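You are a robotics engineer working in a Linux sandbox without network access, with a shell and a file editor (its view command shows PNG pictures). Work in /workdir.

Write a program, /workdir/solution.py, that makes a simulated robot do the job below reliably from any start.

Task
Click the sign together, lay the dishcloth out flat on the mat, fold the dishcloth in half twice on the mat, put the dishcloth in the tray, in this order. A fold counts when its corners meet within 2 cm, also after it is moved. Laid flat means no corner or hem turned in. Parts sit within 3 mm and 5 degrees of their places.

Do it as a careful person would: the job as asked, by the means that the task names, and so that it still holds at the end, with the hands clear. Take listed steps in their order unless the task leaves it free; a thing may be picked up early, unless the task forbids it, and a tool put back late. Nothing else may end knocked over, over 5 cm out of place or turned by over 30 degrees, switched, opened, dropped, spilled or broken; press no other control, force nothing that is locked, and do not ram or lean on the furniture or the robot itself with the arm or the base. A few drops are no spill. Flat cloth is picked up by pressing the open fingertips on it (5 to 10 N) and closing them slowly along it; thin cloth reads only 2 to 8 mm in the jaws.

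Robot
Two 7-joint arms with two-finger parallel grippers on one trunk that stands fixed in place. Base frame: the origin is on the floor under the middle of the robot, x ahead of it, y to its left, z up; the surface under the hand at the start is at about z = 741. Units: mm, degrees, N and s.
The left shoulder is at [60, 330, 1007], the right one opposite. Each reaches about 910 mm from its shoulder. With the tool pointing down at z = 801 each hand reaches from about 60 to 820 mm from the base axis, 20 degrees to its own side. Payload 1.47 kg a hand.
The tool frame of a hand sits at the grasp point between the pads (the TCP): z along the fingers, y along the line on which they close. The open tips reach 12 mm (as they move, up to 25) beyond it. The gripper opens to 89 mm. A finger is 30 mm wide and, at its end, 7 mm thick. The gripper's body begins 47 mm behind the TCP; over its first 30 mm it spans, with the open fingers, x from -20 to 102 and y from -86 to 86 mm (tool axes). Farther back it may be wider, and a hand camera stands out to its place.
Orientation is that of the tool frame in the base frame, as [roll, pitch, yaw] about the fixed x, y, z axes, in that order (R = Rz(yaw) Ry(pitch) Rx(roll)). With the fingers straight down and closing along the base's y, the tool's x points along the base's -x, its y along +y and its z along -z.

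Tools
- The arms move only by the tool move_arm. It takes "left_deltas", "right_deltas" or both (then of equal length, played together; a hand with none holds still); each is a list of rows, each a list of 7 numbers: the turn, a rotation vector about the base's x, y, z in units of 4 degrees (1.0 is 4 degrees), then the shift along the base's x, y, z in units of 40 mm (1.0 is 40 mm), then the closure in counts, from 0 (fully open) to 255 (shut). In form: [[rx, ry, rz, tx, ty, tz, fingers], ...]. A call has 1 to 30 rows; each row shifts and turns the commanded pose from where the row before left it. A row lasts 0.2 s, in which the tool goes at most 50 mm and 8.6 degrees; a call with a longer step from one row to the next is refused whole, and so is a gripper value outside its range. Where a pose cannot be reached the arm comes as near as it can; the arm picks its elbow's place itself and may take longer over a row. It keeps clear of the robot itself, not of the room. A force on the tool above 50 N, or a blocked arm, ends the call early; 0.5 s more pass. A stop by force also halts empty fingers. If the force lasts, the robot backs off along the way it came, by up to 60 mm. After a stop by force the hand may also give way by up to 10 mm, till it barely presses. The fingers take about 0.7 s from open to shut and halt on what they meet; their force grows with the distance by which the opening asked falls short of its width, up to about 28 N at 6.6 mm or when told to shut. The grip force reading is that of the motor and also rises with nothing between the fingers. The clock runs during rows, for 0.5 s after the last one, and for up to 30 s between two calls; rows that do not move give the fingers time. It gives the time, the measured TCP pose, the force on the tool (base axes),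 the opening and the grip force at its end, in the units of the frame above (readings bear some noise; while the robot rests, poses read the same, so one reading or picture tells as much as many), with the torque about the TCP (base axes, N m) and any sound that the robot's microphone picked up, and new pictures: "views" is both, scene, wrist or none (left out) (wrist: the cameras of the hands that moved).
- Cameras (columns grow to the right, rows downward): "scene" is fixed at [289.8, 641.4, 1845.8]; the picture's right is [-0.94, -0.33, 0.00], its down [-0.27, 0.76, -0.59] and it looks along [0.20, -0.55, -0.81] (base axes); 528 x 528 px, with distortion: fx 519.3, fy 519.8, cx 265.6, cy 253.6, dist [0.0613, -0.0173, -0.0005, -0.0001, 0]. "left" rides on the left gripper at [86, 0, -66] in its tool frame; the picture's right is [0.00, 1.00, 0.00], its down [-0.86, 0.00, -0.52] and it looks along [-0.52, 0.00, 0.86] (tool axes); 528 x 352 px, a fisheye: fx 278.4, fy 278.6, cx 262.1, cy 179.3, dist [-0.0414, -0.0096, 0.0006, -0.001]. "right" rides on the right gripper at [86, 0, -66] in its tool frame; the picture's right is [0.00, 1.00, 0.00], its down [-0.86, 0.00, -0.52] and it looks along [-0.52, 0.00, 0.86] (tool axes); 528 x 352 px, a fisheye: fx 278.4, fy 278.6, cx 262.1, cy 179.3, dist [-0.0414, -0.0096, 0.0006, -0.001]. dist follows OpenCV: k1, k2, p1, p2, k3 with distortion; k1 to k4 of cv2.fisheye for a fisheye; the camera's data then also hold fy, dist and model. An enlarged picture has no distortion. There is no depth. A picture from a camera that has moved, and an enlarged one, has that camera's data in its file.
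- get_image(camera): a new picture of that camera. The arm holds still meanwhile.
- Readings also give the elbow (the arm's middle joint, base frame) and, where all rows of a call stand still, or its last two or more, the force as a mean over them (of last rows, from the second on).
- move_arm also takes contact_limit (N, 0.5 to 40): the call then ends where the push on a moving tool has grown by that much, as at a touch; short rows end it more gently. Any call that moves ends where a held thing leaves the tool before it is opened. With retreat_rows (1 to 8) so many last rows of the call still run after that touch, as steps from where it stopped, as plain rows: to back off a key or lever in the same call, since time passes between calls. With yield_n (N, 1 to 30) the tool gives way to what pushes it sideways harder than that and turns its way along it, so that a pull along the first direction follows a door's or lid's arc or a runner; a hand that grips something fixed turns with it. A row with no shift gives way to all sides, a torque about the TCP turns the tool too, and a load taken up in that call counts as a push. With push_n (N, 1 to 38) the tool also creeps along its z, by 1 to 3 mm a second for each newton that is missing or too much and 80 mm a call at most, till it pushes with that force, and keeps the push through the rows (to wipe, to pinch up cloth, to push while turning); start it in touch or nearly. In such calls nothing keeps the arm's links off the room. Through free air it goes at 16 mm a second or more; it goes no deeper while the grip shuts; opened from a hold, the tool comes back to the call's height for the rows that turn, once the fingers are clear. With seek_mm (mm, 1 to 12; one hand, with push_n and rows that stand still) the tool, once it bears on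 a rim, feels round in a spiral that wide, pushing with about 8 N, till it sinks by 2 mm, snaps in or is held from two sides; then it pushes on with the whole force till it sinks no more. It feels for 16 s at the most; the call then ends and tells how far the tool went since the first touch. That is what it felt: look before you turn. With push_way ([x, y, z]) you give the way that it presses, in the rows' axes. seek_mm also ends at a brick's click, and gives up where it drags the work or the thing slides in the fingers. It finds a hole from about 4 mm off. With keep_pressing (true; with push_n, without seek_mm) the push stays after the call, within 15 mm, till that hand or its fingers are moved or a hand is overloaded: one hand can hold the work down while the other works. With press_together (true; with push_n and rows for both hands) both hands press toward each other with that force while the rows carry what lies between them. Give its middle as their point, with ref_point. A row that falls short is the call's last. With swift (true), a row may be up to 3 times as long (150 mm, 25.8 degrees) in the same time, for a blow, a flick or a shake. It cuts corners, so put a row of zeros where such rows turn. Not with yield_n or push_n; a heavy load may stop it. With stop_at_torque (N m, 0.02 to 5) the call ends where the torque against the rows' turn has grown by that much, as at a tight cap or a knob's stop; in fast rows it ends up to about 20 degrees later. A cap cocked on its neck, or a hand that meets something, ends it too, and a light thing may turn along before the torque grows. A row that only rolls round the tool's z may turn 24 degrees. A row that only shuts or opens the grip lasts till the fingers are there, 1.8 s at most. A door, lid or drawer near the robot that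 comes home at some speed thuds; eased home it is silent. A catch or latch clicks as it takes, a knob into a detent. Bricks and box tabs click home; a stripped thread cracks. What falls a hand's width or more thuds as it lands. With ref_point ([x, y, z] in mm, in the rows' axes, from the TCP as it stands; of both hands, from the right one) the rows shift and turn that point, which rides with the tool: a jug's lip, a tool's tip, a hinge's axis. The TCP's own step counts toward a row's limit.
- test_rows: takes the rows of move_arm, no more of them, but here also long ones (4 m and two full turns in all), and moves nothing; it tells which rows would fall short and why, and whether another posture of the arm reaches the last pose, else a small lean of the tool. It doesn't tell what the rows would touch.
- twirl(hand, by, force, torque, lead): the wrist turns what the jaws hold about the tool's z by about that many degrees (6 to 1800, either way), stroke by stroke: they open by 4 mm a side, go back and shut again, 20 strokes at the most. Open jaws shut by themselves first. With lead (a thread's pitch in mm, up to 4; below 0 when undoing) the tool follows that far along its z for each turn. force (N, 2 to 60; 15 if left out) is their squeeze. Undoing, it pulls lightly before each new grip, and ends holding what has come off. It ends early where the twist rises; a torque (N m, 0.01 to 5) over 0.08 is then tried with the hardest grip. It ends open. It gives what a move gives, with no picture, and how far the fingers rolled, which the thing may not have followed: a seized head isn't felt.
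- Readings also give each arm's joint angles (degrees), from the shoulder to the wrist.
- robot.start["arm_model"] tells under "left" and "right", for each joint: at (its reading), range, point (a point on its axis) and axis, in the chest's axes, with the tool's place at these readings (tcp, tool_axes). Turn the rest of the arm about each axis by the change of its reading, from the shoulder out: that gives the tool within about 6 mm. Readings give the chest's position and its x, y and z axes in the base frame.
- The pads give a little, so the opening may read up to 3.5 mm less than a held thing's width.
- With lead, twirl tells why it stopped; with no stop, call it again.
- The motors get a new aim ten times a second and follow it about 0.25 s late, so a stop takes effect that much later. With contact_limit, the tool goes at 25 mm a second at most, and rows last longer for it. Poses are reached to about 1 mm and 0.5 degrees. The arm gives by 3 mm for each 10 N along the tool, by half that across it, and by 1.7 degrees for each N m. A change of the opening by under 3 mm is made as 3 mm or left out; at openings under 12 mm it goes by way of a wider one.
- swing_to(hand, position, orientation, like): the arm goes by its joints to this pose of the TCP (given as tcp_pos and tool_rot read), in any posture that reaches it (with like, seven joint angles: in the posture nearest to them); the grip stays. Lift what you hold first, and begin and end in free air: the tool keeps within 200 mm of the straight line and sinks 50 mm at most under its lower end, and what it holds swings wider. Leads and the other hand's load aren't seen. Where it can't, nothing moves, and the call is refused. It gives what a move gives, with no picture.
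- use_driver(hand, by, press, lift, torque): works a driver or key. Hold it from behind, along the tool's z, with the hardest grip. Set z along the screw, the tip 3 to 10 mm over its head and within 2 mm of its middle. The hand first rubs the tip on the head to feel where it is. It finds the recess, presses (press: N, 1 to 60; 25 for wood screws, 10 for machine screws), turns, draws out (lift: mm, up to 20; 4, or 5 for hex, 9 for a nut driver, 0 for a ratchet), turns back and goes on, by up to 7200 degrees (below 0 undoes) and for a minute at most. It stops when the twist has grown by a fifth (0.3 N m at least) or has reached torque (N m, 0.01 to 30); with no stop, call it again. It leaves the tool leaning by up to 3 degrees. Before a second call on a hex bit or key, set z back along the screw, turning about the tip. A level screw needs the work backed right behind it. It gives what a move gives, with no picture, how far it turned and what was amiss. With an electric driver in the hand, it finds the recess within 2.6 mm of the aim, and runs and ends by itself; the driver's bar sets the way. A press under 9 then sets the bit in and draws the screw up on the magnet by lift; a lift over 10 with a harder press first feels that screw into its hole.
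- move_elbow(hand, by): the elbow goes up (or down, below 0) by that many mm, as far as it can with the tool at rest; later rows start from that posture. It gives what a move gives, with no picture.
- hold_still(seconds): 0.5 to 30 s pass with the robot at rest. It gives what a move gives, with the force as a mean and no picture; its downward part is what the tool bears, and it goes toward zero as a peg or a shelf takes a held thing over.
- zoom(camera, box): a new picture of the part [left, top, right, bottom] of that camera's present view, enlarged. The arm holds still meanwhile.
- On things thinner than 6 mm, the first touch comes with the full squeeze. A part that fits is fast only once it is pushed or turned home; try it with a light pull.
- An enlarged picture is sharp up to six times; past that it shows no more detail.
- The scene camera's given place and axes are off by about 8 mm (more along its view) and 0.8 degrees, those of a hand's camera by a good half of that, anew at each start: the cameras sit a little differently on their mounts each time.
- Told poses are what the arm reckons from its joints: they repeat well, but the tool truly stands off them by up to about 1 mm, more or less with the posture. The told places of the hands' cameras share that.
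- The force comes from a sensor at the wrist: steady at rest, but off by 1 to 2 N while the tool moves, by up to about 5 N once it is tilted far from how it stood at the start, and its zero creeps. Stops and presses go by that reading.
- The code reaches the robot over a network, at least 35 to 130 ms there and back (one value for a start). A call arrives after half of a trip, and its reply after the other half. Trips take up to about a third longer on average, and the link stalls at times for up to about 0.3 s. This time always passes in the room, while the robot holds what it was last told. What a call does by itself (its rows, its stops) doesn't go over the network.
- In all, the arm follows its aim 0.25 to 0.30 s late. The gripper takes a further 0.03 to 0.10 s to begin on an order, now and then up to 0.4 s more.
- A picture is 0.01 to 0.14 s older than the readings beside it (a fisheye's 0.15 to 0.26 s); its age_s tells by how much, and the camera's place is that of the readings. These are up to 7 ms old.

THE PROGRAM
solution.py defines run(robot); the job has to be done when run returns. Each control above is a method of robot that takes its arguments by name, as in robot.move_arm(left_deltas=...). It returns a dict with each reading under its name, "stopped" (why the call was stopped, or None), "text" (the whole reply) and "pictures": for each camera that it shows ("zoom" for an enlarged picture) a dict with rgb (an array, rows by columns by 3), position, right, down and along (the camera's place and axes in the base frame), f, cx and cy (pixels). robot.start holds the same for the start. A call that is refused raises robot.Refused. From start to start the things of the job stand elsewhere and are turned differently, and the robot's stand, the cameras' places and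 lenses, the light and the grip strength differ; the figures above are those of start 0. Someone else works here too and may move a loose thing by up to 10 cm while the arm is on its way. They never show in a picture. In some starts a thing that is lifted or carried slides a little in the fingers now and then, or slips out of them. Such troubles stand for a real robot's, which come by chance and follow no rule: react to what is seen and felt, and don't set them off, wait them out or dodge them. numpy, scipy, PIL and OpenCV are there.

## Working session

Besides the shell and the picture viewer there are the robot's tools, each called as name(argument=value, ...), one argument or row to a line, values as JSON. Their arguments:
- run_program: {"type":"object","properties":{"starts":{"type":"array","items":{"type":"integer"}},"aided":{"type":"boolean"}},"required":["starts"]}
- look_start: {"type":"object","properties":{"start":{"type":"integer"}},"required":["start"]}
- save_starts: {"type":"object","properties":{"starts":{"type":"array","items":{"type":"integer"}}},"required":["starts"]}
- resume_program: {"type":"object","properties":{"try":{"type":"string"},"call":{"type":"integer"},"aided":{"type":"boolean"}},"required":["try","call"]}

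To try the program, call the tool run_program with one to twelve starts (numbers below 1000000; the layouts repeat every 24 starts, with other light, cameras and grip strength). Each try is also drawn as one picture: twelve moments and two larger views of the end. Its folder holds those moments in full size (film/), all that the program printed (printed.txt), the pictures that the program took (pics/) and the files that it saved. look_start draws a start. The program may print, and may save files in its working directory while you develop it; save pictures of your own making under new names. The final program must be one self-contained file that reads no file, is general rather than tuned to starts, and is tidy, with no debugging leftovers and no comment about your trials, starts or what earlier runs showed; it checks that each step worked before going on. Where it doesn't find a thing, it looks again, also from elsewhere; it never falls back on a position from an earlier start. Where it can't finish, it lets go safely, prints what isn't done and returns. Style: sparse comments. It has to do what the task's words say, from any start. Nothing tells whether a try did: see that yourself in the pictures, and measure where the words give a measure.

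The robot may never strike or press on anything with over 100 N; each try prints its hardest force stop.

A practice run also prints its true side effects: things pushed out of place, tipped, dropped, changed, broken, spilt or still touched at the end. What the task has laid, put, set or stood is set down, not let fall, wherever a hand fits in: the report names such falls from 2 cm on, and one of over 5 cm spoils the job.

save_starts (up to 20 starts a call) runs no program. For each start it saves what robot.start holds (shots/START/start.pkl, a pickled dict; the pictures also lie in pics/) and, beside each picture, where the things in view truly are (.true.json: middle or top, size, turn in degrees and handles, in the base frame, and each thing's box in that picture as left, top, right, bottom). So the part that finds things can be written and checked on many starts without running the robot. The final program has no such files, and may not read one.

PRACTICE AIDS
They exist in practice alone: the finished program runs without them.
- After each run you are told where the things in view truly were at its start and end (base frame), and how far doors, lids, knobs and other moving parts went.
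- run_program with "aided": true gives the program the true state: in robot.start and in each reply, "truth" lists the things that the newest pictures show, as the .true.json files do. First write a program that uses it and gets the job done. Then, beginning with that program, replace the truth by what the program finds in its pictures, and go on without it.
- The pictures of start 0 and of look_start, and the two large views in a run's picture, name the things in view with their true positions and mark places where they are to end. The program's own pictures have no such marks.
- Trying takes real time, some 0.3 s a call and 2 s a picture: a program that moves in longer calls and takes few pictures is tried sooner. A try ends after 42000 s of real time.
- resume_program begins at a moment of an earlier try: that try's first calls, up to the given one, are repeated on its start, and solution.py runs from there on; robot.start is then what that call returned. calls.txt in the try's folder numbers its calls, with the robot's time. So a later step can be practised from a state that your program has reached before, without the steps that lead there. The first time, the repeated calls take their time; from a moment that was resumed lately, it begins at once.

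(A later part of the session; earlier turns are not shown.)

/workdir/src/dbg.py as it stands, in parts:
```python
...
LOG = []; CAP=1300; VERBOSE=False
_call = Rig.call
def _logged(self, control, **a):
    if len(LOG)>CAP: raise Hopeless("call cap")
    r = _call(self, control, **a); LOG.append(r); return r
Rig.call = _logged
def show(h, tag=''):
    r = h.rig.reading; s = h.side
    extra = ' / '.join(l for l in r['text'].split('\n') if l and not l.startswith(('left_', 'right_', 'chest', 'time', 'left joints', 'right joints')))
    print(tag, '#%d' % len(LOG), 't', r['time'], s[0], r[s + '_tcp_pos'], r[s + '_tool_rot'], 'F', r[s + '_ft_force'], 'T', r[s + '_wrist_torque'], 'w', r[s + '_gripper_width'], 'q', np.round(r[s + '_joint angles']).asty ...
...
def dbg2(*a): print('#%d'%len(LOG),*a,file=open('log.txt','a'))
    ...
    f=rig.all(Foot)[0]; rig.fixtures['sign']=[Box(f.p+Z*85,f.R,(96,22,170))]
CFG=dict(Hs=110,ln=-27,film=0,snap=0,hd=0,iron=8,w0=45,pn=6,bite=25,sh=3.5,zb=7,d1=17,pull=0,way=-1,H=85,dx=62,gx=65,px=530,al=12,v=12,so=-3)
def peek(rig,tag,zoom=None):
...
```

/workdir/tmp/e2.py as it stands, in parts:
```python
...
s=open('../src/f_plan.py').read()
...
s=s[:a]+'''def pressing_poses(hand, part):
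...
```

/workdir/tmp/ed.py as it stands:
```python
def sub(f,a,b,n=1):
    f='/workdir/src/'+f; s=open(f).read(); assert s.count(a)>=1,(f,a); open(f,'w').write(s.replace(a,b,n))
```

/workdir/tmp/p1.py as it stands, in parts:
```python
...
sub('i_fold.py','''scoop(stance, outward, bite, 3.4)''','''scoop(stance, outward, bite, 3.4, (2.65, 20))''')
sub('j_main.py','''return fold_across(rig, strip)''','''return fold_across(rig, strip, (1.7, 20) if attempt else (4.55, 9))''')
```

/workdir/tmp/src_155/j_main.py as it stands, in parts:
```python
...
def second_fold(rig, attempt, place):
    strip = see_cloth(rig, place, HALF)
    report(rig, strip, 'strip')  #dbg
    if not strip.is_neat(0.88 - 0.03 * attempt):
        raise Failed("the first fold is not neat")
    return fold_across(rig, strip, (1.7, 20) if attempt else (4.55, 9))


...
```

```bash
cd /workdir/tmp; cat > e1.py <<'P'
from ed import sub
sub('dbg.py',"CFG=dict(Hs=110,ln=-27,","CFG=dict(Hs=130,ln=-22,")
sub('dbg.py',"H=85,dx=62","H=105,dx=62")
sub('j_main.py',"(4.55, 9))","(4.55, 12))")
sub('dbg.py',"""    r = _call(self, control, **a); LOG.append(r); return r
""","""    r = _call(self, control, **a); LOG.append(r)
    if r.get('stopped') and 'contact_limit' not in a and 'left the tool' not in r['stopped']:
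        dbg2('STOP', r['stopped'][:150], *[(s[0], r[s+'_tcp_pos'], r[s+'_tool_rot'], r[s+'_ft_force'], r[s+'_wrist_torque'], np.round(r[s+'_joint angles']).tolist()) for s in ('left','right')])
    return r
""")
P
python3 e1.py; cd ..; ls runs | grep 155; cat runs/155_start158/printed.txt | head -40; cut -c1-220 runs/155_start158/log.txt | head -150
```

```text
147_start155
155_start132
155_start139
155_start143
155_start146
155_start148
155_start156
155_start157
155_start158
155_start159
155_start160
155_start161
155_start162
Trying again: the left hand did not arrive: out of reach.
Trying again: the left arm cannot reach [764.  55. 942.].
Trying again: the left arm cannot reach [764.  55. 942.].
Trying again: the left arm cannot reach [764.  55. 942.].
Trying again: the card slipped out of the fingers.
Trying again: the left hand did not arrive: out of reach.
Trying again: the right hand did not arrive: out of reach.
Trying again: the left arm cannot reach [764.  35. 938.].
Trying again: the card slipped out of the fingers.
Done.
#23 tray sure 0.78 [ 622. -490.  740.] 6.0
#29 near cloth foot 128.0 False
#29  rec m3 foot True [0.93 0.93 0.93] [759.  44. 737.]
#86 tray sure 0.84 [ 626. -490.  740.] 5.0
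#92 near cloth card 86.0 False
#92  rec m6 card True [0.81 0.81 0.7 ] [761. 160. 778.]
#96 near cloth clip 45.0 False
#96  rec m9 clip True [1. 1. 1.] [778. 326. 755.]
#101 near cloth frame 200.0 False
#101  rec m12 frame True [0.89 0.89 0.9 ] [ 751. -264.  768.]
#105 near cloth post 200.0 False
#105  rec m20 post True [0.33 0.47 0.98 0.98 0.82 0.68 0.65 0.43] [721. -60. 749.]
#109  rec m28 post False [0.2  0.23 0.24 0.39 0.41 0.4  0.22 0.18] [384. -50. 749.]
#112  rec m28 post False [] [384. -50. 749.]
#115  rec m28 post False [] [384. -50. 749.]
#119  rec m36 post False [0.18 0.2  0.22 0.38 0.42 0.41 0.17 0.17] [386. -80. 749.]
#122  rec m36 post False [] [386. -80. 749.]
#125  rec m36 post False [] [386. -80. 749.]
#130 near cloth post 12.0 True
#130  rec m44 post True [0.42 0.66 0.8  0.64 0.98 0.98 0.72 0.48] [690. 205. 749.]
#130 PLAN post right False
#136   meas m44 post sup 0.96 [720.3 -59.3 749.6] d [-0.5  0.6  0.1] [ 0.  -0.  -0.2]
#146 PLAN post right True
#151   meas m45 post sup 0.90 [540.6 -86.7 750.5] d [0.1 1.  0.5] [-0.  0.  0.]
#164   meas m46 post sup 0.79 [764.8  82.1 839.1] d [-0.1  0.  -0.4] [ 0. -0.  0.]
#164   meas m48 post sup 0.46 [765.   81.9 833.5] d [ 0.1 -0.1  2.1] [ 0.1 -0.1  0. ]
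#164   meas m50 post sup 0.36 [764.   81.6 822.4] d [-0.9 -0.5 -1. ] [ 1.8 -3.2  0. ]
#164   meas m52 post sup 0.50 [766.2  83.  844.4] d [0.8 0.7 1.3] [-1.3  2.2 -0. ]
#164   meas m54 post sup 0.51 [762.7  80.9 838.8] d [-2.7 -1.4  3.7] [-1.8  3.2  0. ]
#164   meas m56 post sup 0.49 [763.9  81.6 824.7] d [-1.4 -0.6 -2.4] [ 0. -0.  0.]
#164   meas m58 post sup 0.55 [762.6  81.  838.7] d [-1.3 -0.5  2.8] [ 1.2 -2.2  0. ]
#164   meas m60 post sup 0.35 [765.5  82.5 825.2] d [ 1.6  1.  -2.7] [ 1.2 -2.1 -0. ]
#164   meas m62 post sup 0.43 [765.7  82.6 821.6] d [1.7 1.1 1.7] [ 2.8 -4.8 -0. ]
#166   meas m64 foot sup 0.52 [764.2  49.7 752.5] d [-0.3 -0.4 -0. ] [-0.   0.   0.4]
#171 post 0 0 left [0.23 0.41 8.13] [-1.   0.7  0.2]
#172       [-0.7 -0.4 -2.5] [-0.3  1.6 -0.7]  
#173       [-0.4 -0.7 -3.5] [-0.1  0.1  0. ]  
#174       [-1.   0.  -6.4] [ 0.4  0.3 -0.1]  
#175       [-0.8 -0.1 -6.8] [0.9 1.  1.2]  
#176       [-0.5 -0.5 -7.1] [-0.4 -0.2  4.7]  
#177       [-0.9 -0.7 -7.3] [0.6 0.9 5.5]  
#178       [-0.5 -0.4 -7.3] [-0.3  0.2  7.9]  
#179   pushed [-0.27 -0.09  1.03] [-0.5  1.   1.2]
#180       [-0.2 -0.1 -0.2] [-0.2  1.   4. ]  
#181       [-0.1 -0.2 -0.3] [-0.3  0.2  7.5]  
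#182       [-0.2  0.1 -0.2] [0.8 0.4 9.7]  
#183       [ 0.  -0.2 -0.4] [-0.3  0.6 13.1]  
#184       [-0.1  0.2 -1.4] [ 1.6  0.9 14.4]  snap
#192   meas m66 foot sup 0.61 [764.   49.4 752.1] d [-0.2 -0.3 -0.4] [0.  0.  0.1]
#192   meas m67 post sup 0.82 [764.   81.2 788.6] d [ 0.  -0.2 -0.5] [ 0.  -0.1  0. ]
#192 check post 0.82 -0.5
#202 cover [[-162,571,0],[-218,312,-66],[97,154,1],[202,406,0]]
#202 cover m0.86 a0.89 yaw -24 at [-32,356] warp 7 err 54 w [287,279]
#217 near cloth post 80.0 False
#217  rec m77 post True [0.52 0.75 0.75 0.67 0.67 0.95 0.95 0.57 0.77] [690. 204. 749.]
#217 PLAN post left True
#221   meas m77 post sup 0.96 [689.6 203.5 748.8] d [-0.1 -1.  -0.4] [-0.   0.   0.1]
#227 FAILED swing_to was refused: it found no way there; nothing moved < call _logged swing go click_in
#235   meas m78 post sup 0.93 [764.3  17.7 838.8] d [-0.1  0.1 -1.2] [ 0.2  0.4 -0. ]
#237   meas m80 foot sup 0.71 [763.7  47.7 752.7] d [-0.6 -2.   0.2] [ 0.   0.  -0.2]
#242 post 0 0 left [-0.28  0.43  8.52] [-0.8  0.4 -0.3]
#243       [-0.2 -0.1 -0.1] [-0.4  1.1  2.9]  
#244       [-0.9  0.4 -4.7] [1.2 0.8 0.5]  
#245       [-1.   0.4 -5.9] [0.3 0.6 0.3]  
#246       [-0.6  0.6 -7.9] [-0.5 -0.8  2.4]  
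#247       [-1.   0.9 -8.1] [-0.1 -1.   4.5]  
#248       [-0.4  0.6 -8. ] [-0.6  0.1  6.8]  
#249   pushed [-0.68  1.03  0.62] [-1.1  0.2  2.8]
#250       [-0.4  0.  -0.2] [ 0.2 -0.5  5.3]  
#251       [-0.4 -0.1 -0.4] [-1.7  0.7  9.7]  
#252       [-0.5  0.1 -0.4] [ 0.7 -0.3 11.7]  
#253       [-0.2 -0.1 -0.4] [-0.8  0.3 16. ]  
#254       [-0.2 -0.1 -0.5] [-0.8 -0.1 18.4]  
#255       [-0.6  0.1 -0.8] [-1.  -0.1 22.1]  
#256       [ 0.3 -0.1 -1.7] [ 2.4 -1.4 23. ]  snap
#264   meas m82 foot sup 0.65 [762.8  48.  752.5] d [-0.9  0.3 -0.2] [ 0.   0.  -0.8]
#264   meas m83 post sup 0.91 [763.2  16.3 788.2] d [ 0.9  0.4 -1.2] [-0. -0.  0.]
#264 check post 0.91 -1.2
#264 PLAN frame right False
#272   meas m84 frame sup 0.95 [ 751.1 -263.3  767.7] d [-0.1  0.9 -0. ] [-0.  -0.  -0.7]
#287 near cloth frame 200.0 False
#287  rec m91 frame True [0.73 0.6  0.73 0.28 0.28 0.22] [541. -88. 768.]
#287 PLAN frame left True
#293   meas m91 frame sup 0.95 [541.3 -88.3 767.7] d [ 0.4 -0.6 -0.1] [-0.   0.   0.6]
#307   meas m92 frame sup 0.88 [763.7  49.7 893.7] d [0.2 1.7 0.3] [ 0.3  0.  -0.2]
#309   meas m94 foot sup 0.74 [764.4  50.1 752.8] d [0.7 2.5 0.1] [ 0. -0. -1.]
#314 frame 0 0 left [0.64 0.24 9.48] [-0.3 -0.3  0.7]
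#315       [-1.2  0.  -2.8] [-0.2 -1.3 -0.4]  
#316       [-1.1  0.2 -4. ] [ 0.1 -0.3  0.3]  
#317       [-1.  -0.3 -6.3] [ 0.  -0.4  0.2]  
#318       [-1.  -0.2 -8.5] [ 0.  -0.6  0. ]  
#319       [-1.4 -0.1 -9.7] [ 1.3 -1.2  1.3]  
#320   pushed [-0.66  0.14 -0.32] [ 0.7 -0.7  1.8]
#321       [-0.1 -0.1  0. ] [ 1.  -1.6  4.4]  
#322       [ 0.  -0.1 -0.3] [-1.1 -0.7  8.8]  
#323       [-0.1 -0.1 -0.3] [ 0.3 -0.1 11.5]  
#324       [-0.1 -0.1 -0.4] [ 1.  -0.3 15.6]  
#325       [-0.1  0.  -0.2] [ 0.7 -0.9 18.9]  
#326       [-0.2  0.  -0.3] [ 1.8 -1.4 22.5]  
#327       [ 0.   0.  -0.3] [-1.  0. 26.]  
#328       [-0.2 -0.1 -0.3] [ 0.   0.5 29.5]  
#329       [-0.1 -0.1 -0.3] [ 0.4 -0.2 32.2]  
#330       [ 0.  -0.2 -0.4] [-1.6 -0.2 36.8]  
#331       [-0.3  0.6 -4.4] [ 0.4 -0.8 35.6]  
#332       [ 0.2  0.7 -4.6] [-0.7 -0.2  2.6] stopped in row 2 (left hand): the arm was blocked; the commanded pose is now the measured one 
#344 press left [ 0.62 -0.24 -1.62] left 30
#345       [-0.2  0.1  0. ] [-0.1  0.4  6. ]  
#346       [-0.1 -0.1 -0.1] [ 0.3 -0.2  8.4]  
#347       [-0.1  0.2 -0.1] [ 0.   0.2 11.9]  
#348       [-0.3  0.  -0.1] [ 0.3  0.3 14.6]  
#349       [ 0.   0.  -0.1] [-1.7  1.  18.3]  
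#350       [-0.3  0.1 -0.1] [ 0.8  0.4 20.6]  
#351       [-0.2  0.1 -0.2] [ 0.3 -0.1 24.1]  
#352       [-0.2  0.  -0.2] [-1.4  1.5 27.3]  
#353       [-0.2  0.1 -0.2] [ 0.2  0.1 30. ]  
#354       [ 0.4 -0.1  0. ] [-1.1  0.8  3.1] stopped in row 2 (left hand): the arm was blocked; the commanded pose is now the measured one 
#360   meas m96 foot sup 0.50 [763.4  48.3 752.3] d [-1.  -1.8 -0.4] [-0.   0.   0.3]
#360   meas m97 frame sup 0.78 [764.1  47.9 840.4] d [ 0.7 -0.4 -1.2] [ 0.2 -0.5  0. ]
#360 check frame 0.78 -1.2
#365 near cloth card 164.0 False
#365  rec m104 card True [0.92 0.48 0.91 0.12 0.07 0.08] [763. 161. 778.]
#369 near cloth foot 200.0 False
#369  rec m107 foot True [0.72 0.62 0.56] [764.  48. 752.]
#369 DRAG card left 3.4847948276911938 [763,161,778] [-117,-43,0] [[66,71,26],[75,-62,-23],[0,34,-94]]
#383 near cloth card 162.0 False
#383  rec m113 card True [0.73 0.51 0.87 0.48 0.03 0.48] [757. 158. 778.]
#383 PLAN card left True
#390   meas m113 card sup 0.96 [757. 156. 778.] d [ 0.5 -1.6  0. ] [-1.5  4.2  0.3]
#403   meas m114 card sup 1.00 [763.7  51.6 910. ] d [ 0.5  2.8 -0.6] [ 0.4 -0.2 -0. ]
#405   meas m116 foot sup 0.59 [764.5  49.6 752.2] d [ 0.8  1.2 -0. ] [ 0.  -0.  -0.6]
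#407   meas m118 frame sup 0.75 [764.5  49.6 841.4] d [ 0.  -0.  -0.1] [ 0.2  0.3 -0. ]
#407   meas m120 card sup 1.00 [763.7  51.6 910. ] d [0. 0. 0.] [ 0. -0. -0.]
#407   meas m121 foot sup 0.59 [764.5  49.6 752.2] d [ 0. -0.  0.] [ 0.  0. -0.]
#411 FAILED the left hand did not arrive: out of reach < move home_in click_in mount build_sign
#419 near cloth foot 200.0 False
#419  rec m125 foot True [0.7  0.62 0.15] [763.  48. 753.]
#421 FAILED the left arm cannot reach [764.  55. 942.] < go click_in mount build_sign do_sign
#426 near cloth foot 200.0 False
#426  rec m128 foot True [0.7  0.61 0.55] [764.  48. 753.]
#428 FAILED the left arm cannot reach [764.  55. 942.] < go click_in mount build_sign do_sign
#433 near cloth foot 200.0 False
#433  rec m131 foot True [0.68 0.61 0.54] [764.  48. 753.]
#435 FAILED the left arm cannot reach [764.  55. 942.] < go click_in mount build_sign do_sign
#440 near cloth foot 200.0 False
#440  rec m134 foot True [0.68 0.61 0.54] [764.  48. 753.]
#455 near cloth card 200.0 False
#455  rec m140 card True [1.   1.   1.   0.18 0.56 0.23] [ 514. -104.  741.]
#455 HANDOVER right 3.0015612873508757 0.7543128291975053 [624,-84,816] [-81,-47,34] [[85,49,21],[50,-87,0],[18,10,-98]]
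#458   meas m140 card sup 1.00 [ 513.5 -104.6  740.8] d [-0.4 -0.6 -0.3] [-0.  -0.  -0.1]
#463 FAILED stopped in row 17 (right hand): the held thing left the tool; the commanded pose is now the measured one < together hand_over fetch mount build_sign
```

```bash
cd /workdir; cat src/g_sign.py
```

```text
# ---------------------------------------------------------------- handling the parts

SEATS = ((Post, Foot, (32, 0, 14)), (Post, Foot, (-32, 0, 14)), (Frame, Foot, (0, 0, 74)),
         (Card, Frame, (0, 0, 17)), (Clip, Card, (0, 0, 50)))
SEARCH = ((0, 0), (0, 1), (0, -1), (1.3, 0), (-1.3, 0), (0, 2), (0, -2), (0, 3.1), (0, -3.1), (0, 4.2), (0, -4.2))


def locate(rig, kind):
    """A loose part of this kind; if one is missing the table is searched again, and from under the cloth."""
    for shift in (0, 60, -60, None):
        loose = sorted((part for part in rig.all(kind) if not part.host), key=lambda part: part.fumbled)
        if any(part.touches_cloth for part in loose[:1]) and kind is not Card:
            uncover(rig)
        for part in loose:
            if not (part.confirmed or inspect(rig, part)):
                rig.parts.remove(part)
                rig.strayed = True
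        if len(rig.all(kind)) == dict(KIT)[kind]:
            if loose[0].touches_cloth and kind is not Card and not rig.uncovered:
                return locate(rig, kind)
            return loose[0]
        if shift is None:
            raise Hopeless(f"the {kind.__name__.lower()} was not found")
        if shift == 60 or not (shift or rig.strayed):
            uncover(rig)
        rig.doubted, views = [], list(look_over(rig, shift))
        take_stock(rig, views, [kind])
        if len(rig.all(kind)) < dict(KIT)[kind] and rig.strayed:
            hunt(rig, kind, views)


def look_again(hand, part):
    """Measures a part from the place where the hand waits to take it."""
    part.confirmed, part.fumbled, hand.rig.fumbles = False, part.fumbled + 1, hand.rig.fumbles + 1
    if settle_on(hand.rig, part, [hand.eye.zoom(part.centre, 130)], 4) < max(0.3, 0.82 - 0.2 * hand.rig.fumbles):
        raise Failed(f"the {part.name} has been moved")


def take_hold(hand, part, width, hold, back=Z):
    """Counts the part as held if the fingers have shut to its width; if not they open and draw back."""
    if not -4.5 < hand.width - width < 2.5 or hand.width < 0.3:
        hand.grip(opening_for(width))
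        hand.move(hand.aim_p + back * HOVER)
        part.missed += 1
        raise Failed(f"the {part.name} was not gripped")
    R = hand.R @ hold[1].T
    part.place(hand.p - R @ hold[0], R, holder=hand)
    hand.held, hand.squeezed, hand.rig.fumbles = part, float(hand.width), 0


def pick(hand, part, grip):
    p, R = compose(part.pose, grip.take)
    hand.other.park()
    hand.grip(opening_for(grip.width))
    hand.go(p + grip.back * HOVER, R)
    look_again(hand, part)
    p, R = compose(part.pose, grip.take)
    hand.move(p + grip.back * 35, R, rest=1)
    hand.play(hand.line(p, step=5), contact_limit=5)
    if (hand.p - p) @ grip.back < 3:
        hand.grip(0)
    take_hold(hand, part, grip.width, grip.hold, grip.back)
    hand.move(hand.aim_p + grip.back * 18, step=4)
    hand.move(hand.aim_p + grip.back * (HOVER - 18), step=12)


def hand_over(card, give, take, goal, grip):
    """One hand pinches the flat card by its ends, with a corner of each fingertip, and holds it out for the other to take by its faces."""
    giver, taker, (p, R) = give.hand, take.hand, give.track[0]
    pinched = card.R.T @ (p - card.p), card.R.T @ R
    taker.park()
    taker.grip(opening_for(grip.width))
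    giver.grip(89)
    giver.go(p + lead(R) * 60, R, give.posture)
    look_again(giver, card)
    (low, R), *track = carrying(card, pinched, goal)
    giver.home_in(low + Z * 5, R)
    giver.play([(None, None, None)] * 8, push_n=8, push_way=DOWN)
    giver.play([(None, None, w) for w in (85, 81, 77, 73, 0, 0, 0, 0)], push_n=8, push_way=DOWN)
    take_hold(giver, card, 84, pinched)
    try:
        together([giver], [[(p, R, None) for p, R in track]])
        p, R = take.track[0]
        taker.go(p + lead(R) * 60, R, take.posture)
        still_held(giver)
        measure(giver.rig, card, [giver.eye.zoom(card.centre, 130)], (0.5, 1, 3), (8, 1, 1), axes=card.R)
        p, R = compose(card.pose, grip.hold)
        taker.move(p + lead(R) * 35, R)
        taker.move(p, step=6, rest=1)
        taker.grip(0)
        take_hold(taker, card, grip.width, grip.hold, -R[:, 2])
    except Failed:
        if giver.held:
            still_held(giver)
            giver.play(giver.line(at(giver.aim_p, low[2]), step=5), contact_limit=2.5)
            let_go(giver, (at(card.p, MAT), card.R))
        raise
    giver.held = None
    giver.grip(89)
    giver.move(giver.aim_p - giver.aim_R[:, 2] * 80, step=10)
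    giver.park()
    taker.play(taker.line(taker.aim_p + Z * 90, step=12))


def lose(hand, part, how):
    """Gives a part up as fallen from where it last was."""
    part.fallen, part.confirmed, hand.rig.strayed = True, False, True
    part.place(at(part.p, TABLE), turn(Z, hand.outward(part.p) + 90))
    raise Failed(f"the {part.name} {how}")


def still_held(hand):
    if hand.width < hand.squeezed - min(2, hand.squeezed / 2):
        part, hand.held = hand.held, None
        lose(hand, part, "slipped out of the fingers")


def tool_for(hand, pose):
    """The pose of the tool that brings the held part to this pose."""
    p, R = hand.held.local
    return pose[0] - pose[1] @ R.T @ p, pose[1] @ R.T


def let_go(hand, pose, host=None):
    hand.grip(opening_for(hand.squeezed))
    part, hand.held = hand.held, None
    part.place(*pose, host=host)
    top = max(piece[:, 2].max() for piece in part.pieces())
    hand.move(at(hand.aim_p, max(hand.aim_p[2] + HOVER, top + 40)), step=12)


def set_down(hand, pose):
    p, R = tool_for(hand, pose)
    hand.go(p + Z * HOVER, R)
    still_held(hand)
    part = hand.held
    if not hand.play(hand.line(p + Z * 14, step=5), contact_limit=5):
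        hand.play(hand.line(p - Z * 3, step=3), contact_limit=2.5)
    part.confirmed, part.fumbled = abs(hand.p[2] - p[2]) < 4 and type(part) is Post, 0
    let_go(hand, pose)


def watch(hand, point):
    """Brings the other camera to look at the point along this hand's closing line; returns the cameras that see it."""
    watcher = hand.other
    watcher.grip(89)
    spots = watcher.eye.vantages(point, watcher.outward(point) + np.arange(-60, 61, 20), (50, 65, 78), (270, 340), 8)
    arm = hand.body(hand.q[None], hand.width)[0]
    arm = arm[arm[:, 3] > 10]

    def drawback(spot):
        camera = spot[0] + spot[1] @ watcher.eye.place
        line = np.linspace(camera, point, 12)[:-1, None]
        gap = (norm(line - arm[:, :3]) - arm[:, 3]).min()
        return (spot[3] + 12 * (1 - abs(unit(point - camera) @ hand.R[:, 1])) + max(0, 30 - gap) / 4
                + max(0, 45 - watcher.room(spot[2][None], 89)[0]) / 4)

    for spot in sorted(spots, key=drawback)[:3]:
        try:
            watcher.go(*spot[:3])
            return [hand.eye, watcher.eye]
        except Failed:
            continue
    return [hand.eye]


def find_in_fingers(hand, views):
    """Measures the held part, which may have slid or turned between the pads."""
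    part, (p, R), fits = hand.held, hand.held.pose, []
    for twist, slid in itertools.product((0, 10, -10, 22, -22, 34, -34), (0, 8, 16)):
        if fits and fits[0][0] > 0.93 or abs(twist) > 10 and max(fits, key=lambda way: way[0])[0] > 0.6:
            break
        spin = turn(hand.R[:, 1], twist)
        part.place(hand.p + spin @ (p - hand.p) - Z * slid, spin @ R, hand)
        fits.append((measure(hand.rig, part, views, (4, 0.5, 4), (0.3, 4, 0.3), axes=hand.R) + 0.08 * (not fits), part.pose))
    support, pose = max(fits, key=lambda way: way[0])
    part.place(*(pose if support > 0.45 else (p, R)), hand)
    if support <= 0.45:
        raise Failed(f"the {part.name} is not seen in the fingers")


def sight_in(hand, eyes, foot, host):
    """Measures the held part and the sign with both cameras; along the sign the watching one alone compares the two."""
    rig, part = hand.rig, hand.held
    near = [eye.zoom(part.centre, 140) for eye in eyes]
    find_in_fingers(hand, near)
    whole = [eye.zoom((foot.centre + host.centre) / 2, 170 + host.p[2] - TABLE) for eye in eyes]
    if settle_on(rig, foot, whole, 6) < (0.35 if foot.confirmed else 0.5):
        raise Failed("the foot has been moved")
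    if host is not foot:
        measure(rig, host, [eye.zoom(host.centre, 140) for eye in eyes], (0, 0.7, 0.7), (0.7, 0.3, 0.5), (3, 2, 1, 0.6), host.R)
    if type(part) in (Card, Clip):
        for thing, views in ((part, near), (foot, whole)):
            measure(rig, thing, views[-1:], (2, 0, 0), (0, 0, 0), (3, 2, 1, 0.6), foot.R)


def click_in(hand, foot, host, seat):
    """Fits the held part into its seat, which is given in the host's frame."""
    rig, part = hand.rig, hand.held
    p, R = tool_for(hand, compose(host.pose, seat))
    hand.other.park()
    hand.go(p + Z * HOVER, R)
    still_held(hand)
    eyes = watch(hand, (part.centre + compose(host.pose, seat)[0]) / 2)
    sight_in(hand, eyes, foot, host)
    pose = compose(host.pose, seat)
    p, R = tool_for(hand, pose)
    hand.move(p + Z * HOVER, R)
    clicks = rig.clicks
    if hand.play(hand.line(p + Z * (part.travel + 5), step=2.5), contact_limit=4) and rig.clicks == clicks:
        raise Failed(f"the {part.name} has slid in the fingers")
    stops, resists = [], part.resists
    for along, across in SEARCH[:7 if type(part) is Card else None]:
        if rig.clicks > clicks:
            break
        hand.home_in(p + host.R @ (along, across, 0) + Z * (part.travel + 5), R)
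        zero = hand.force
        hand.play(hand.line(hand.aim_p - Z * (part.travel + 6), step=2), contact_limit=3)
        dbg(part.name, along, across, 'left', hand.p - p, hand.force)  #dbg
        if hand.p[2] > p[2] + resists:
            bear_down(hand, zero, 6, p[2])
            dbg('  pushed', hand.p - p, hand.force)  #dbg
        if hand.p[2] < p[2] + resists:
            break
        stops.append(hand.p[2] - p[2])
        resists = part.resists + max(0, np.median(stops) - part.travel - 2) * (len(stops) > 1)
    else:
        raise Failed(f"the {part.name} does not go in")
    home = rig.clicks > clicks or bear_down(hand, zero, part.takes, p[2] - 5)
    let_go(hand, pose, host)
    if not home:
        press_home(rig, part)


def bear_down(hand, zero, limit, lowest):
    """Pushes straight down till a click is heard or the limit is reached, then eases off; tells whether it got so far.

    Under load the arm gives outward and pitches, which would jam the part; each step takes that back.
    """
    p, R, aim_R, clicks = hand.p, hand.R, hand.aim_R, hand.rig.clicks
    way = -Z - 0.27 * heading(hand.outward(p))
    for _ in range(20):
        sideways = at(0.3 * (hand.force - zero) + (p - hand.p) * (0.3 if hand.held else 1), 0)
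        step = (hand.aim_p + min(3.5, limit / 3) * way + sideways, R @ hand.R.T @ hand.aim_R, None)
        stopped = hand.play([step, (None, None, None)])
        dbg2('     ', (hand.p - p).round(1), (hand.force - zero).round(1), stopped or '', 'snap' if 'snap' in hand.rig.reading['text'] else '')  #dbg
        home = hand.rig.clicks > clicks or (hand.force - zero)[2] > limit
        if home or stopped or hand.p[2] < lowest:
            break
    hand.play(hand.line(hand.p, aim_R, rows=4))
    return home


def press_home(rig, part):
    """Presses on the part with the shut fingertips, or their lower edge where the tool leans; tells whether it is felt to be home."""
    top, lift, ways = part.p + part.R[:, 2] * part.crown, Z * (part.height - part.crown + 30), []
    tilts = np.repeat((0, 15, 30), 4)
    tools = np.array([tool(bearing(part.R[:, 0]) + spin, tilt) for spin, tilt in zip(itertools.cycle((0, 90, 180, 270)), tilts)])
    places = top - tools[:, :, 2] * tip(0) + tools[:, :, 0] * 14 * (tilts > 0)[:, None]
    for hand in rig.hands:
        q, strain = hand.chain.postures(places, tools)
        strain = np.maximum(strain, hand.chain.solve(places + lift, tools, q, relax=0)[1])
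        cost = strain + tilts / 5 + 100 * (hand.room(q, 0, [other for other in rig.parts if other.host], alone=True) < 5)
        cost += 50 * (part.crown < part.height) * (np.abs(tools[:, :, 0] @ part.R[:, 0]) > 0.5) * (tilts > 0)
        ways.append((cost.min(), hand, places[cost.argmin()], tools[cost.argmin()]))
    _, hand, p, R = min(ways, key=lambda way: way[0])
    hand.other.park()
    hand.grip(0)
    hand.go(p + lift, R)
    hand.home_in(p + Z * 14, R)
    zero = hand.force
    hand.play(hand.line(hand.aim_p - Z * 17, step=3), contact_limit=3)
    dbg('press left', hand.p - p, hand.side, round(np.degrees(np.arccos(min(1, -R[2, 2])))))  #dbg
    home = bear_down(hand, zero, 38, p[2] - 6) and hand.p[2] < p[2] + 1.5
    dbg2('pressed', hand.p - p)  #dbg
    hand.move(p + lift)
    return home


def proudness(rig, part):
    """How far a fitted part stands above its seat; None if it is not seen there."""
    foot = rig.all(Foot)[0]
    seat, place = part.local, foot.local
    hands = sorted(rig.hands, key=lambda hand: norm(part.p - hand.chain.shoulder))
    for hand in hands:
        spots = hand.eye.vantages(part.centre, hand.outward(part.p) + np.arange(-40, 41, 20), (50, 65), (260,), alone=True)
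        for spot in sorted(spots, key=lambda spot: spot[3] + 6 * abs(spot[1][:, 0] @ foot.R[:, 0]) - 4 * spot[1][2, 2])[:1]:
            hand.other.park()
            hand.grip(89)
            hand.go(*spot[:3])
            views = [hand.eye.zoom((part.centre + foot.centre) / 2, 150 + part.p[2] - TABLE)]
            rig.parts.remove(part)
            if settle_on(rig, foot, views, 4) < 0.6:
                settle_on(rig, foot, views, 8)
            rig.parts.append(part)
            support = measure(rig, part, views, (1.5, 0.5, 5), (0.5, 1.5, 0.5), axes=part.R)
            proud, part.local, foot.local = part.local[0][2] - seat[0][2], seat, place
            dbg('check', part.name, round(support, 2), round(proud, 1))  #dbg
            if support > 0.5:
                return proud
    return None


def back_off(rig):
    """Takes both hands up and away from whatever they are close to."""
    for hand in rig.hands:
        hand.aim_p, hand.aim_R = hand.p, hand.R
        if hand.held is None and hand.opening < 20:
            hand.grip(45)
        if hand.room(hand.q[None], hand.width, alone=True)[0] < 25:
            hand.play(hand.line(hand.p + Z * 60, step=12))


def free_spot(rig):
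    spots = np.array([rig.mat[0] + (dx, dy, 0) for dx in (0, -70, 60) for dy in (-40, -130, 40)])
    return spots[np.minimum(rig.clearance(np.c_[spots, np.zeros(len(spots))][:, None], floor=False), 130).argmax()]


def make_sure(rig, part):
    """Looks at a fitted part and presses it home if it stands proud; tells whether it is seen in its seat."""
    for attempt in range(3):
        proud = proudness(rig, part)
        if proud is None or proud < 2:
            return proud is not None
        if press_home(rig, part) and attempt:
            return True
    raise Hopeless(f"the {part.name} does not go home")


def fetch(rig, part, seat):
    """Gets the part into a hand and returns the pose in which that hand can seat it, or else takes a step toward that."""
    seats, spot = [(seat[0], seat[1] @ turn(Z, spin)) for spin in part.spins], free_spot(rig)
    if way := part.missed < 2 and plan(rig, part, seats, spot):
        hand, grip, pose, final = way
        dbg('PLAN', part.name, hand.side, final)  #dbg
        pick(hand, part, grip)
        return pose if final else set_down(hand, pose)
    if way := part.missed < 2 and type(part) is Card and part.flat and plan_hand_over(rig, part, seats, spot):
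        dbg('HANDOVER', way[0].hand.side, way[0].cost, way[1].cost, fmt(way[2][0]), fmt(way[2][1][:, 2] * 100), fmt(way[0].track[0][1].T * 100))  #dbg
        hand_over(part, *way[:-1])
        return way[-1]
    part.confirmed, part.missed = False, 0
    for foot in rig.all(Foot):
        if norm(part.centre - foot.p) < 200:
            inspect(rig, foot)
    stance = way_out(rig, part, spot)
    dbg('DRAG', part.name, stance.hand.side, stance.cost, fmt(part.centre), fmt(stance.track[-1][0] - stance.track[0][0]), fmt(stance.track[0][1] * 100))  #dbg
    slide([stance], 10)
    before = part.pose
    part.place(part.p + stance.track[-1][0] - stance.track[0][0], part.R)
    if not inspect(rig, part):
        part.place(*before)
    return None


def look_on_sign(rig, part, p, R):
    """Looks for a part that has fallen at its seat; it may have dropped in or, if it is the card, stick there askew."""
    kind = type(part)
    expected = [kind(p + Z * up, R) for up in (0, part.travel / 2, part.travel)]
    askew = [R @ turn(Y, twist) for twist in (32, -32) if kind is Card]
    rig.parts.remove(part)
    if not examine(rig, kind, expected[0].centre, expected + [kind(expected[1].centre - A[:, 2] * part.height / 2, A) for A in askew]):
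        rig.parts.append(part)


def dropped_in(rig, kind, host, seat):
    """Presses home a loose part that is known to sit in its seat; tells whether there was one."""
    for part in rig.all(kind):
        if part.confirmed and not (part.host or part.holder) and part.sits_in(*compose(host.pose, seat)):
            part.place(*compose(host.pose, seat), host=host)
            felt = press_home(rig, part)
            if not (make_sure(rig, part) or felt):
                lose(rig.right, part, "is not in its place")
            return True
    return False


def mount(rig, kind, host, place):
    """Gets one part into its place on the host, picking up from wherever a failed attempt has left off."""
    foot, seat, troubles = rig.all(Foot)[0], (np.array(place, float), np.eye(3)), 0
    foot.confirmed = False
    for _ in range(18):
        hand = next((hand for hand in rig.hands if hand.held), None)
        try:
            for part in rig.all(kind):
                if part.host and norm(part.local[0] - place) < 10:
                    if make_sure(rig, part):
                        return
                    lose(rig.right, part, "is not in its place")
                fallen, part.fallen = part.fallen, False
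                if fallen and norm((part.p - compose(host.pose, seat)[0])[:2]) < 30:
                    look_on_sign(rig, part, *compose(host.pose, seat))
            if hand:
                still_held(hand)
                if not inspect(rig, foot) or troubles % (4 if kind is Card else 2) == 0:
                    put_aside(hand)
                    if not (foot.confirmed or inspect(rig, foot)):
                        raise Failed("the foot was not found")
                    continue
            else:
                part = locate(rig, kind)
                if dropped_in(rig, kind, host, seat):
                    return
                pose = fetch(rig, part, compose(host.pose, seat))
                if not pose:
                    continue
                hand, seat = part.holder, (seat[0], host.R.T @ pose[1])
            click_in(hand, foot, host, seat)
        except Failed as why:
            print(f"Trying again: {why}.")
            troubles += 1
            back_off(rig)
    raise Hopeless(f"the {kind.__name__.lower()} could not be fitted")


def put_aside(hand):
    """Sets the held part down on the mat in the way that suits the arm best."""
    part = hand.held
    rests = part.rests(free_spot(hand.rig)) or Part.rests(part, free_spot(hand.rig))
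    rests += [(p, R @ turn(Z, spin)) for p, R in rests for spin in part.spins if type(part) is Post]
    rests, lifts = zip(*[((p + Z * lift, R), lift) for p, R in rests for lift in (0, 5, 10)])
    hold = (-part.local[1].T @ part.local[0], part.local[1].T)
    hand.held = None
    cost = effort(hand, [Grip(hold, hold, hand.squeezed, True, 0)], rests, part)[0] + np.multiply(lifts, 5)
    hand.held = part
    if not np.isfinite(cost.min()):
        raise Failed(f"the {part.name} cannot be set down")
    hand.other.park()
    set_down(hand, rests[cost.argmin()])


def build_sign(rig):
    for kind, host, place in SEATS:
        mount(rig, kind, next(part for part in rig.all(host) if host is Foot or part.host), place)
```

```bash
cd /workdir; cut -c1-200 runs/155_start158/log.txt | sed -n '150,400p' | grep -v "^#[0-9]*       " | head -90
```

```text
#463 FAILED stopped in row 17 (right hand): the held thing left the tool; the commanded pose is now the measured one < together hand_over fetch mount build_sign
#463 FAILED the card slipped out of the fingers < lose still_held hand_over fetch mount
#470 near cloth card 200.0 False
#470  rec m147 card True [1.   1.   1.   0.14 0.36 0.15] [565. -79. 741.]
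#470 HANDOVER right 0.006831026190254699 7.400515244478637 [494,-163,816] [-80,-50,34] [[82,52,-24],[53,-85,0],[-20,-13,-97]]
#473   meas m147 card sup 1.00 [564.  -81.1 741.3] d [-0.7 -1.6  0.5] [-0.  0. -0.]
#483   meas m148 card sup 0.82 [ 465.7 -180.1  822.9] d [-2.  -1.2  2.2] [-0.2  0.1 -0.3]
#485 FAILED the left hand did not arrive: out of reach < move hand_over fetch mount build_sign
#496 near cloth card 200.0 False
#496  rec m155 card True [1.   1.   1.   0.11 0.19 0.33] [ 466. -180.  741.]
#496 HANDOVER right 0.004744658145174125 1.8532422731027833 [564,-83,816] [-80,-50,34] [[82,51,-24],[53,-85,0],[-21,-13,-97]]
#499   meas m155 card sup 1.00 [ 465.9 -180.1  741.3] d [-0.4 -0.2  0.6] [-0.  0.  0.]
#510   meas m156 card sup 0.94 [536.4 -99.8 824.3] d [-1.2 -0.7  2.3] [-0.3  0.1 -0.5]
#516 FAILED the right hand did not arrive: out of reach < move hand_over fetch mount build_sign
#524 near cloth foot 200.0 False
#524  rec m160 foot True [0.68 0.61 0.54] [764.  48. 753.]
#526 FAILED the left arm cannot reach [764.  35. 938.] < go click_in mount build_sign do_sign
#531 near cloth foot 200.0 False
#531  rec m163 foot True [0.68 0.62 0.15] [763.  48. 753.]
#546 near cloth card 200.0 False
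#546  rec m169 card True [1.   1.   1.   0.12 0.35 0.16] [ 524. -114.  741.]
#546 HANDOVER right 3.1268517442664905 0.7609570561299872 [624,-84,816] [-82,-47,34] [[49,84,21],[86,-50,0],[10,18,-98]]
#550   meas m169 card sup 1.00 [ 524.1 -114.2  740.6] d [ 0.1 -0.6 -0.3] [ 0. -0.  0.]
#555 FAILED stopped in row 18 (right hand): the held thing left the tool; the commanded pose is now the measured one < together hand_over fetch mount build_sign
#555 FAILED the card slipped out of the fingers < lose still_held hand_over fetch mount
#562 near cloth card 200.0 False
#562  rec m176 card True [1.   1.   1.   0.15 0.62 0.29] [568. -94. 741.]
#562 HANDOVER right 0.0213419007558514 1.700709230673739 [496,-168,816] [-88,-32,34] [[62,74,-24],[77,-64,0],[-16,-19,-97]]
#565   meas m176 card sup 1.00 [567.5 -95.7 741.2] d [-0.6 -1.7  0.6] [ 0. -0. -0.]
#576   meas m177 card sup 0.88 [ 465.9 -179.8  822.8] d [-2.3 -0.7  2.3] [-0.5  0.5 -0.1]
#593   meas m178 card sup 1.00 [763.2  49.4 910.3] d [-0.2  0.9 -1.9] [ 1.1  0.  -0.1]
#595   meas m180 foot sup 0.62 [764.4  49.6 752.6] d [ 0.9  1.2 -0.1] [ 0.  -0.  -0.2]
#597   meas m182 frame sup 0.79 [764.7  49.6 841.2] d [ 0.3 -0.  -0.5] [0.1 0.3 0. ]
#597   meas m184 card sup 1.00 [763.2  49.4 910.3] d [ 0. -0. -0.] [-0. -0. -0.]
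#597   meas m185 foot sup 0.63 [764.4  49.6 752.6] d [ 0. -0.  0.] [ 0.  0. -0.]
#602 card 0 0 left [ 0.37 -0.3  -0.31] [-1.1  0.3  3. ]
#617   meas m186 foot sup 0.66 [764.2  48.2 752.4] d [-0.2 -1.4 -0.2] [-0.   0.   0.7]
#617   meas m187 card sup 0.82 [764.7  48.3 857.8] d [-0.   0.3 -2.5] [-0. -0.  0.]
#617 check card 0.82 -2.5
#621 near cloth clip 123.0 False
#621  rec m194 clip True [1.   1.   1.   0.14 0.42 0.42] [778. 326. 755.]
#621 PLAN clip left False
#625   meas m194 clip sup 1.00 [779.  325.6 754.9] d [ 0.6 -0.   0.1] [-0.   0.   0.1]
#643 near cloth clip 200.0 False
#643  rec m201 clip True [1.   1.   1.   0.13 0.41 0.42] [540. -89. 755.]
#643 PLAN clip left True
#648   meas m201 clip sup 1.00 [539.8 -88.6 754.9] d [-0.  -0.1  0. ] [-0.  -0.   0.5]
#662   meas m202 clip sup 1.00 [765.9  50.7 947.3] d [ 0.2  1.1 -0.2] [ 0.9 -0.  -0. ]
#664   meas m204 foot sup 0.59 [764.8  49.8 752.6] d [ 0.4  0.2 -0. ] [ 0.   0.  -0.2]
#666   meas m206 card sup 1.00 [764.6  49.7 859.7] d [-0.7  0.  -0.8] [ 0.  -0.4  0.2]
#666   meas m208 clip sup 1.00 [765.9  50.7 947.3] d [ 0.  0. -0.] [ 0. -0. -0.]
#666   meas m209 foot sup 0.66 [764.8  49.8 752.6] d [-0.  0. -0.] [ 0. -0.  0.]
#671 clip 0 0 left [-0.26 -0.31  5.81] [-0.6  0.1  0.3]
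#697 press left [ 0.21 -0.22  0.39] left 30
#713   meas m210 foot sup 0.40 [763.7  48.1 752.6] d [-1.1 -1.7  0. ] [0.  0.  1.4]
#713   meas m211 clip sup 0.95 [763.9  48.2 892.4] d [ 0.3  0.4 -2.1] [-0.  -0.2  0.1]
#713 check clip 0.95 -2.1
#714 SIGN frame[0,-1,842] card[0,0,860] clip[-1,0,895] post[0,-32,790] post[1,32,790]
#723 open [[-208,310,-154],[-205,570,-45],[117,406,0],[10,150,1]]
#723 open m0.65 a0.67 yaw -22 at [-118,354] warp 2 err 149 w [282,282]
#723 slide [(0.3, '[160,-105,24]'), (21.8, '[-1,-111,28]')]
#745 open [[79,-201,1],[-193,-126,0],[-65,251,0],[148,189,1]]
#745 open m0.81 a0.89 yaw 73 at [4,30] warp 9 err 50 w [285,273]
#745 slide [(1.8, '[160,-105,24]'), (2.0, '[-135,-105,24]')]
#766 open [[-146,-181,1],[-93,218,1],[94,192,1],[135,-199,1]]
#766 open m0.74 a0.87 yaw 86 at [8,10] warp 16 err 69 w [287,261]
#766 draw (1, 2) [[0,-20],[0,-20],[0,20],[0,20]] [1.7, 7.4]
#787 open [[-149,-182,1],[-115,218,1],[119,199,1],[130,-195,1]]
#787 open m0.86 a0.93 yaw 86 at [6,12] warp 21 err 9 w [284,248]
#787 draw (2, 3) [[-5,-10],[6,-13],[-18,22],[-20,-11]] [0.0, 0.0]
#807 open [[-138,-201,1],[-140,198,1],[128,201,1],[139,-194,1]]
#807 open m0.91 a0.95 yaw 90 at [2,6] warp 6 err 3 w [282,270]
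#813 tray sure 0.88 [ 628. -492.  740.] 6.0
#813 place [-10,0,0] 99
#821 level [ 11. -12.]
#822 level [ 10. -12.]
#823 level [-5. -2.]
#824 level [-2. -5.]
#825 level [ 8. -4.]
#826 pinch [2.5, 2.5]
#828 held [2.5, 2.5]
#841 strip [[5,203,1],[7,206,3],[69,-186,3],[64,-193,3]]
#841 strip m0.92 a0.99 yaw 98 B-T left,right [2,-3] [6,-6]
#846 miss 0.1 roll 2.14 [ 538.9 -224.1  764.3] [-3.5 -1.7 10.3]
#848 scoop 7.2 6.5
#850 top 0 [[2,-3,-2],[13,-223,133],[14,-218,130]] y201
#852 far right 0.94 97.0 [-3,-5,0]
#854 down [[2,-3,-2],[-7,-69,7],[-4,-66,5]] y199
#856 open [[2,-4,-2],[3,1,0],[5,-9,17]] y200
#858 brushed [[3,-4,-2],[3,1,0],[4,-4,8]] y205
```

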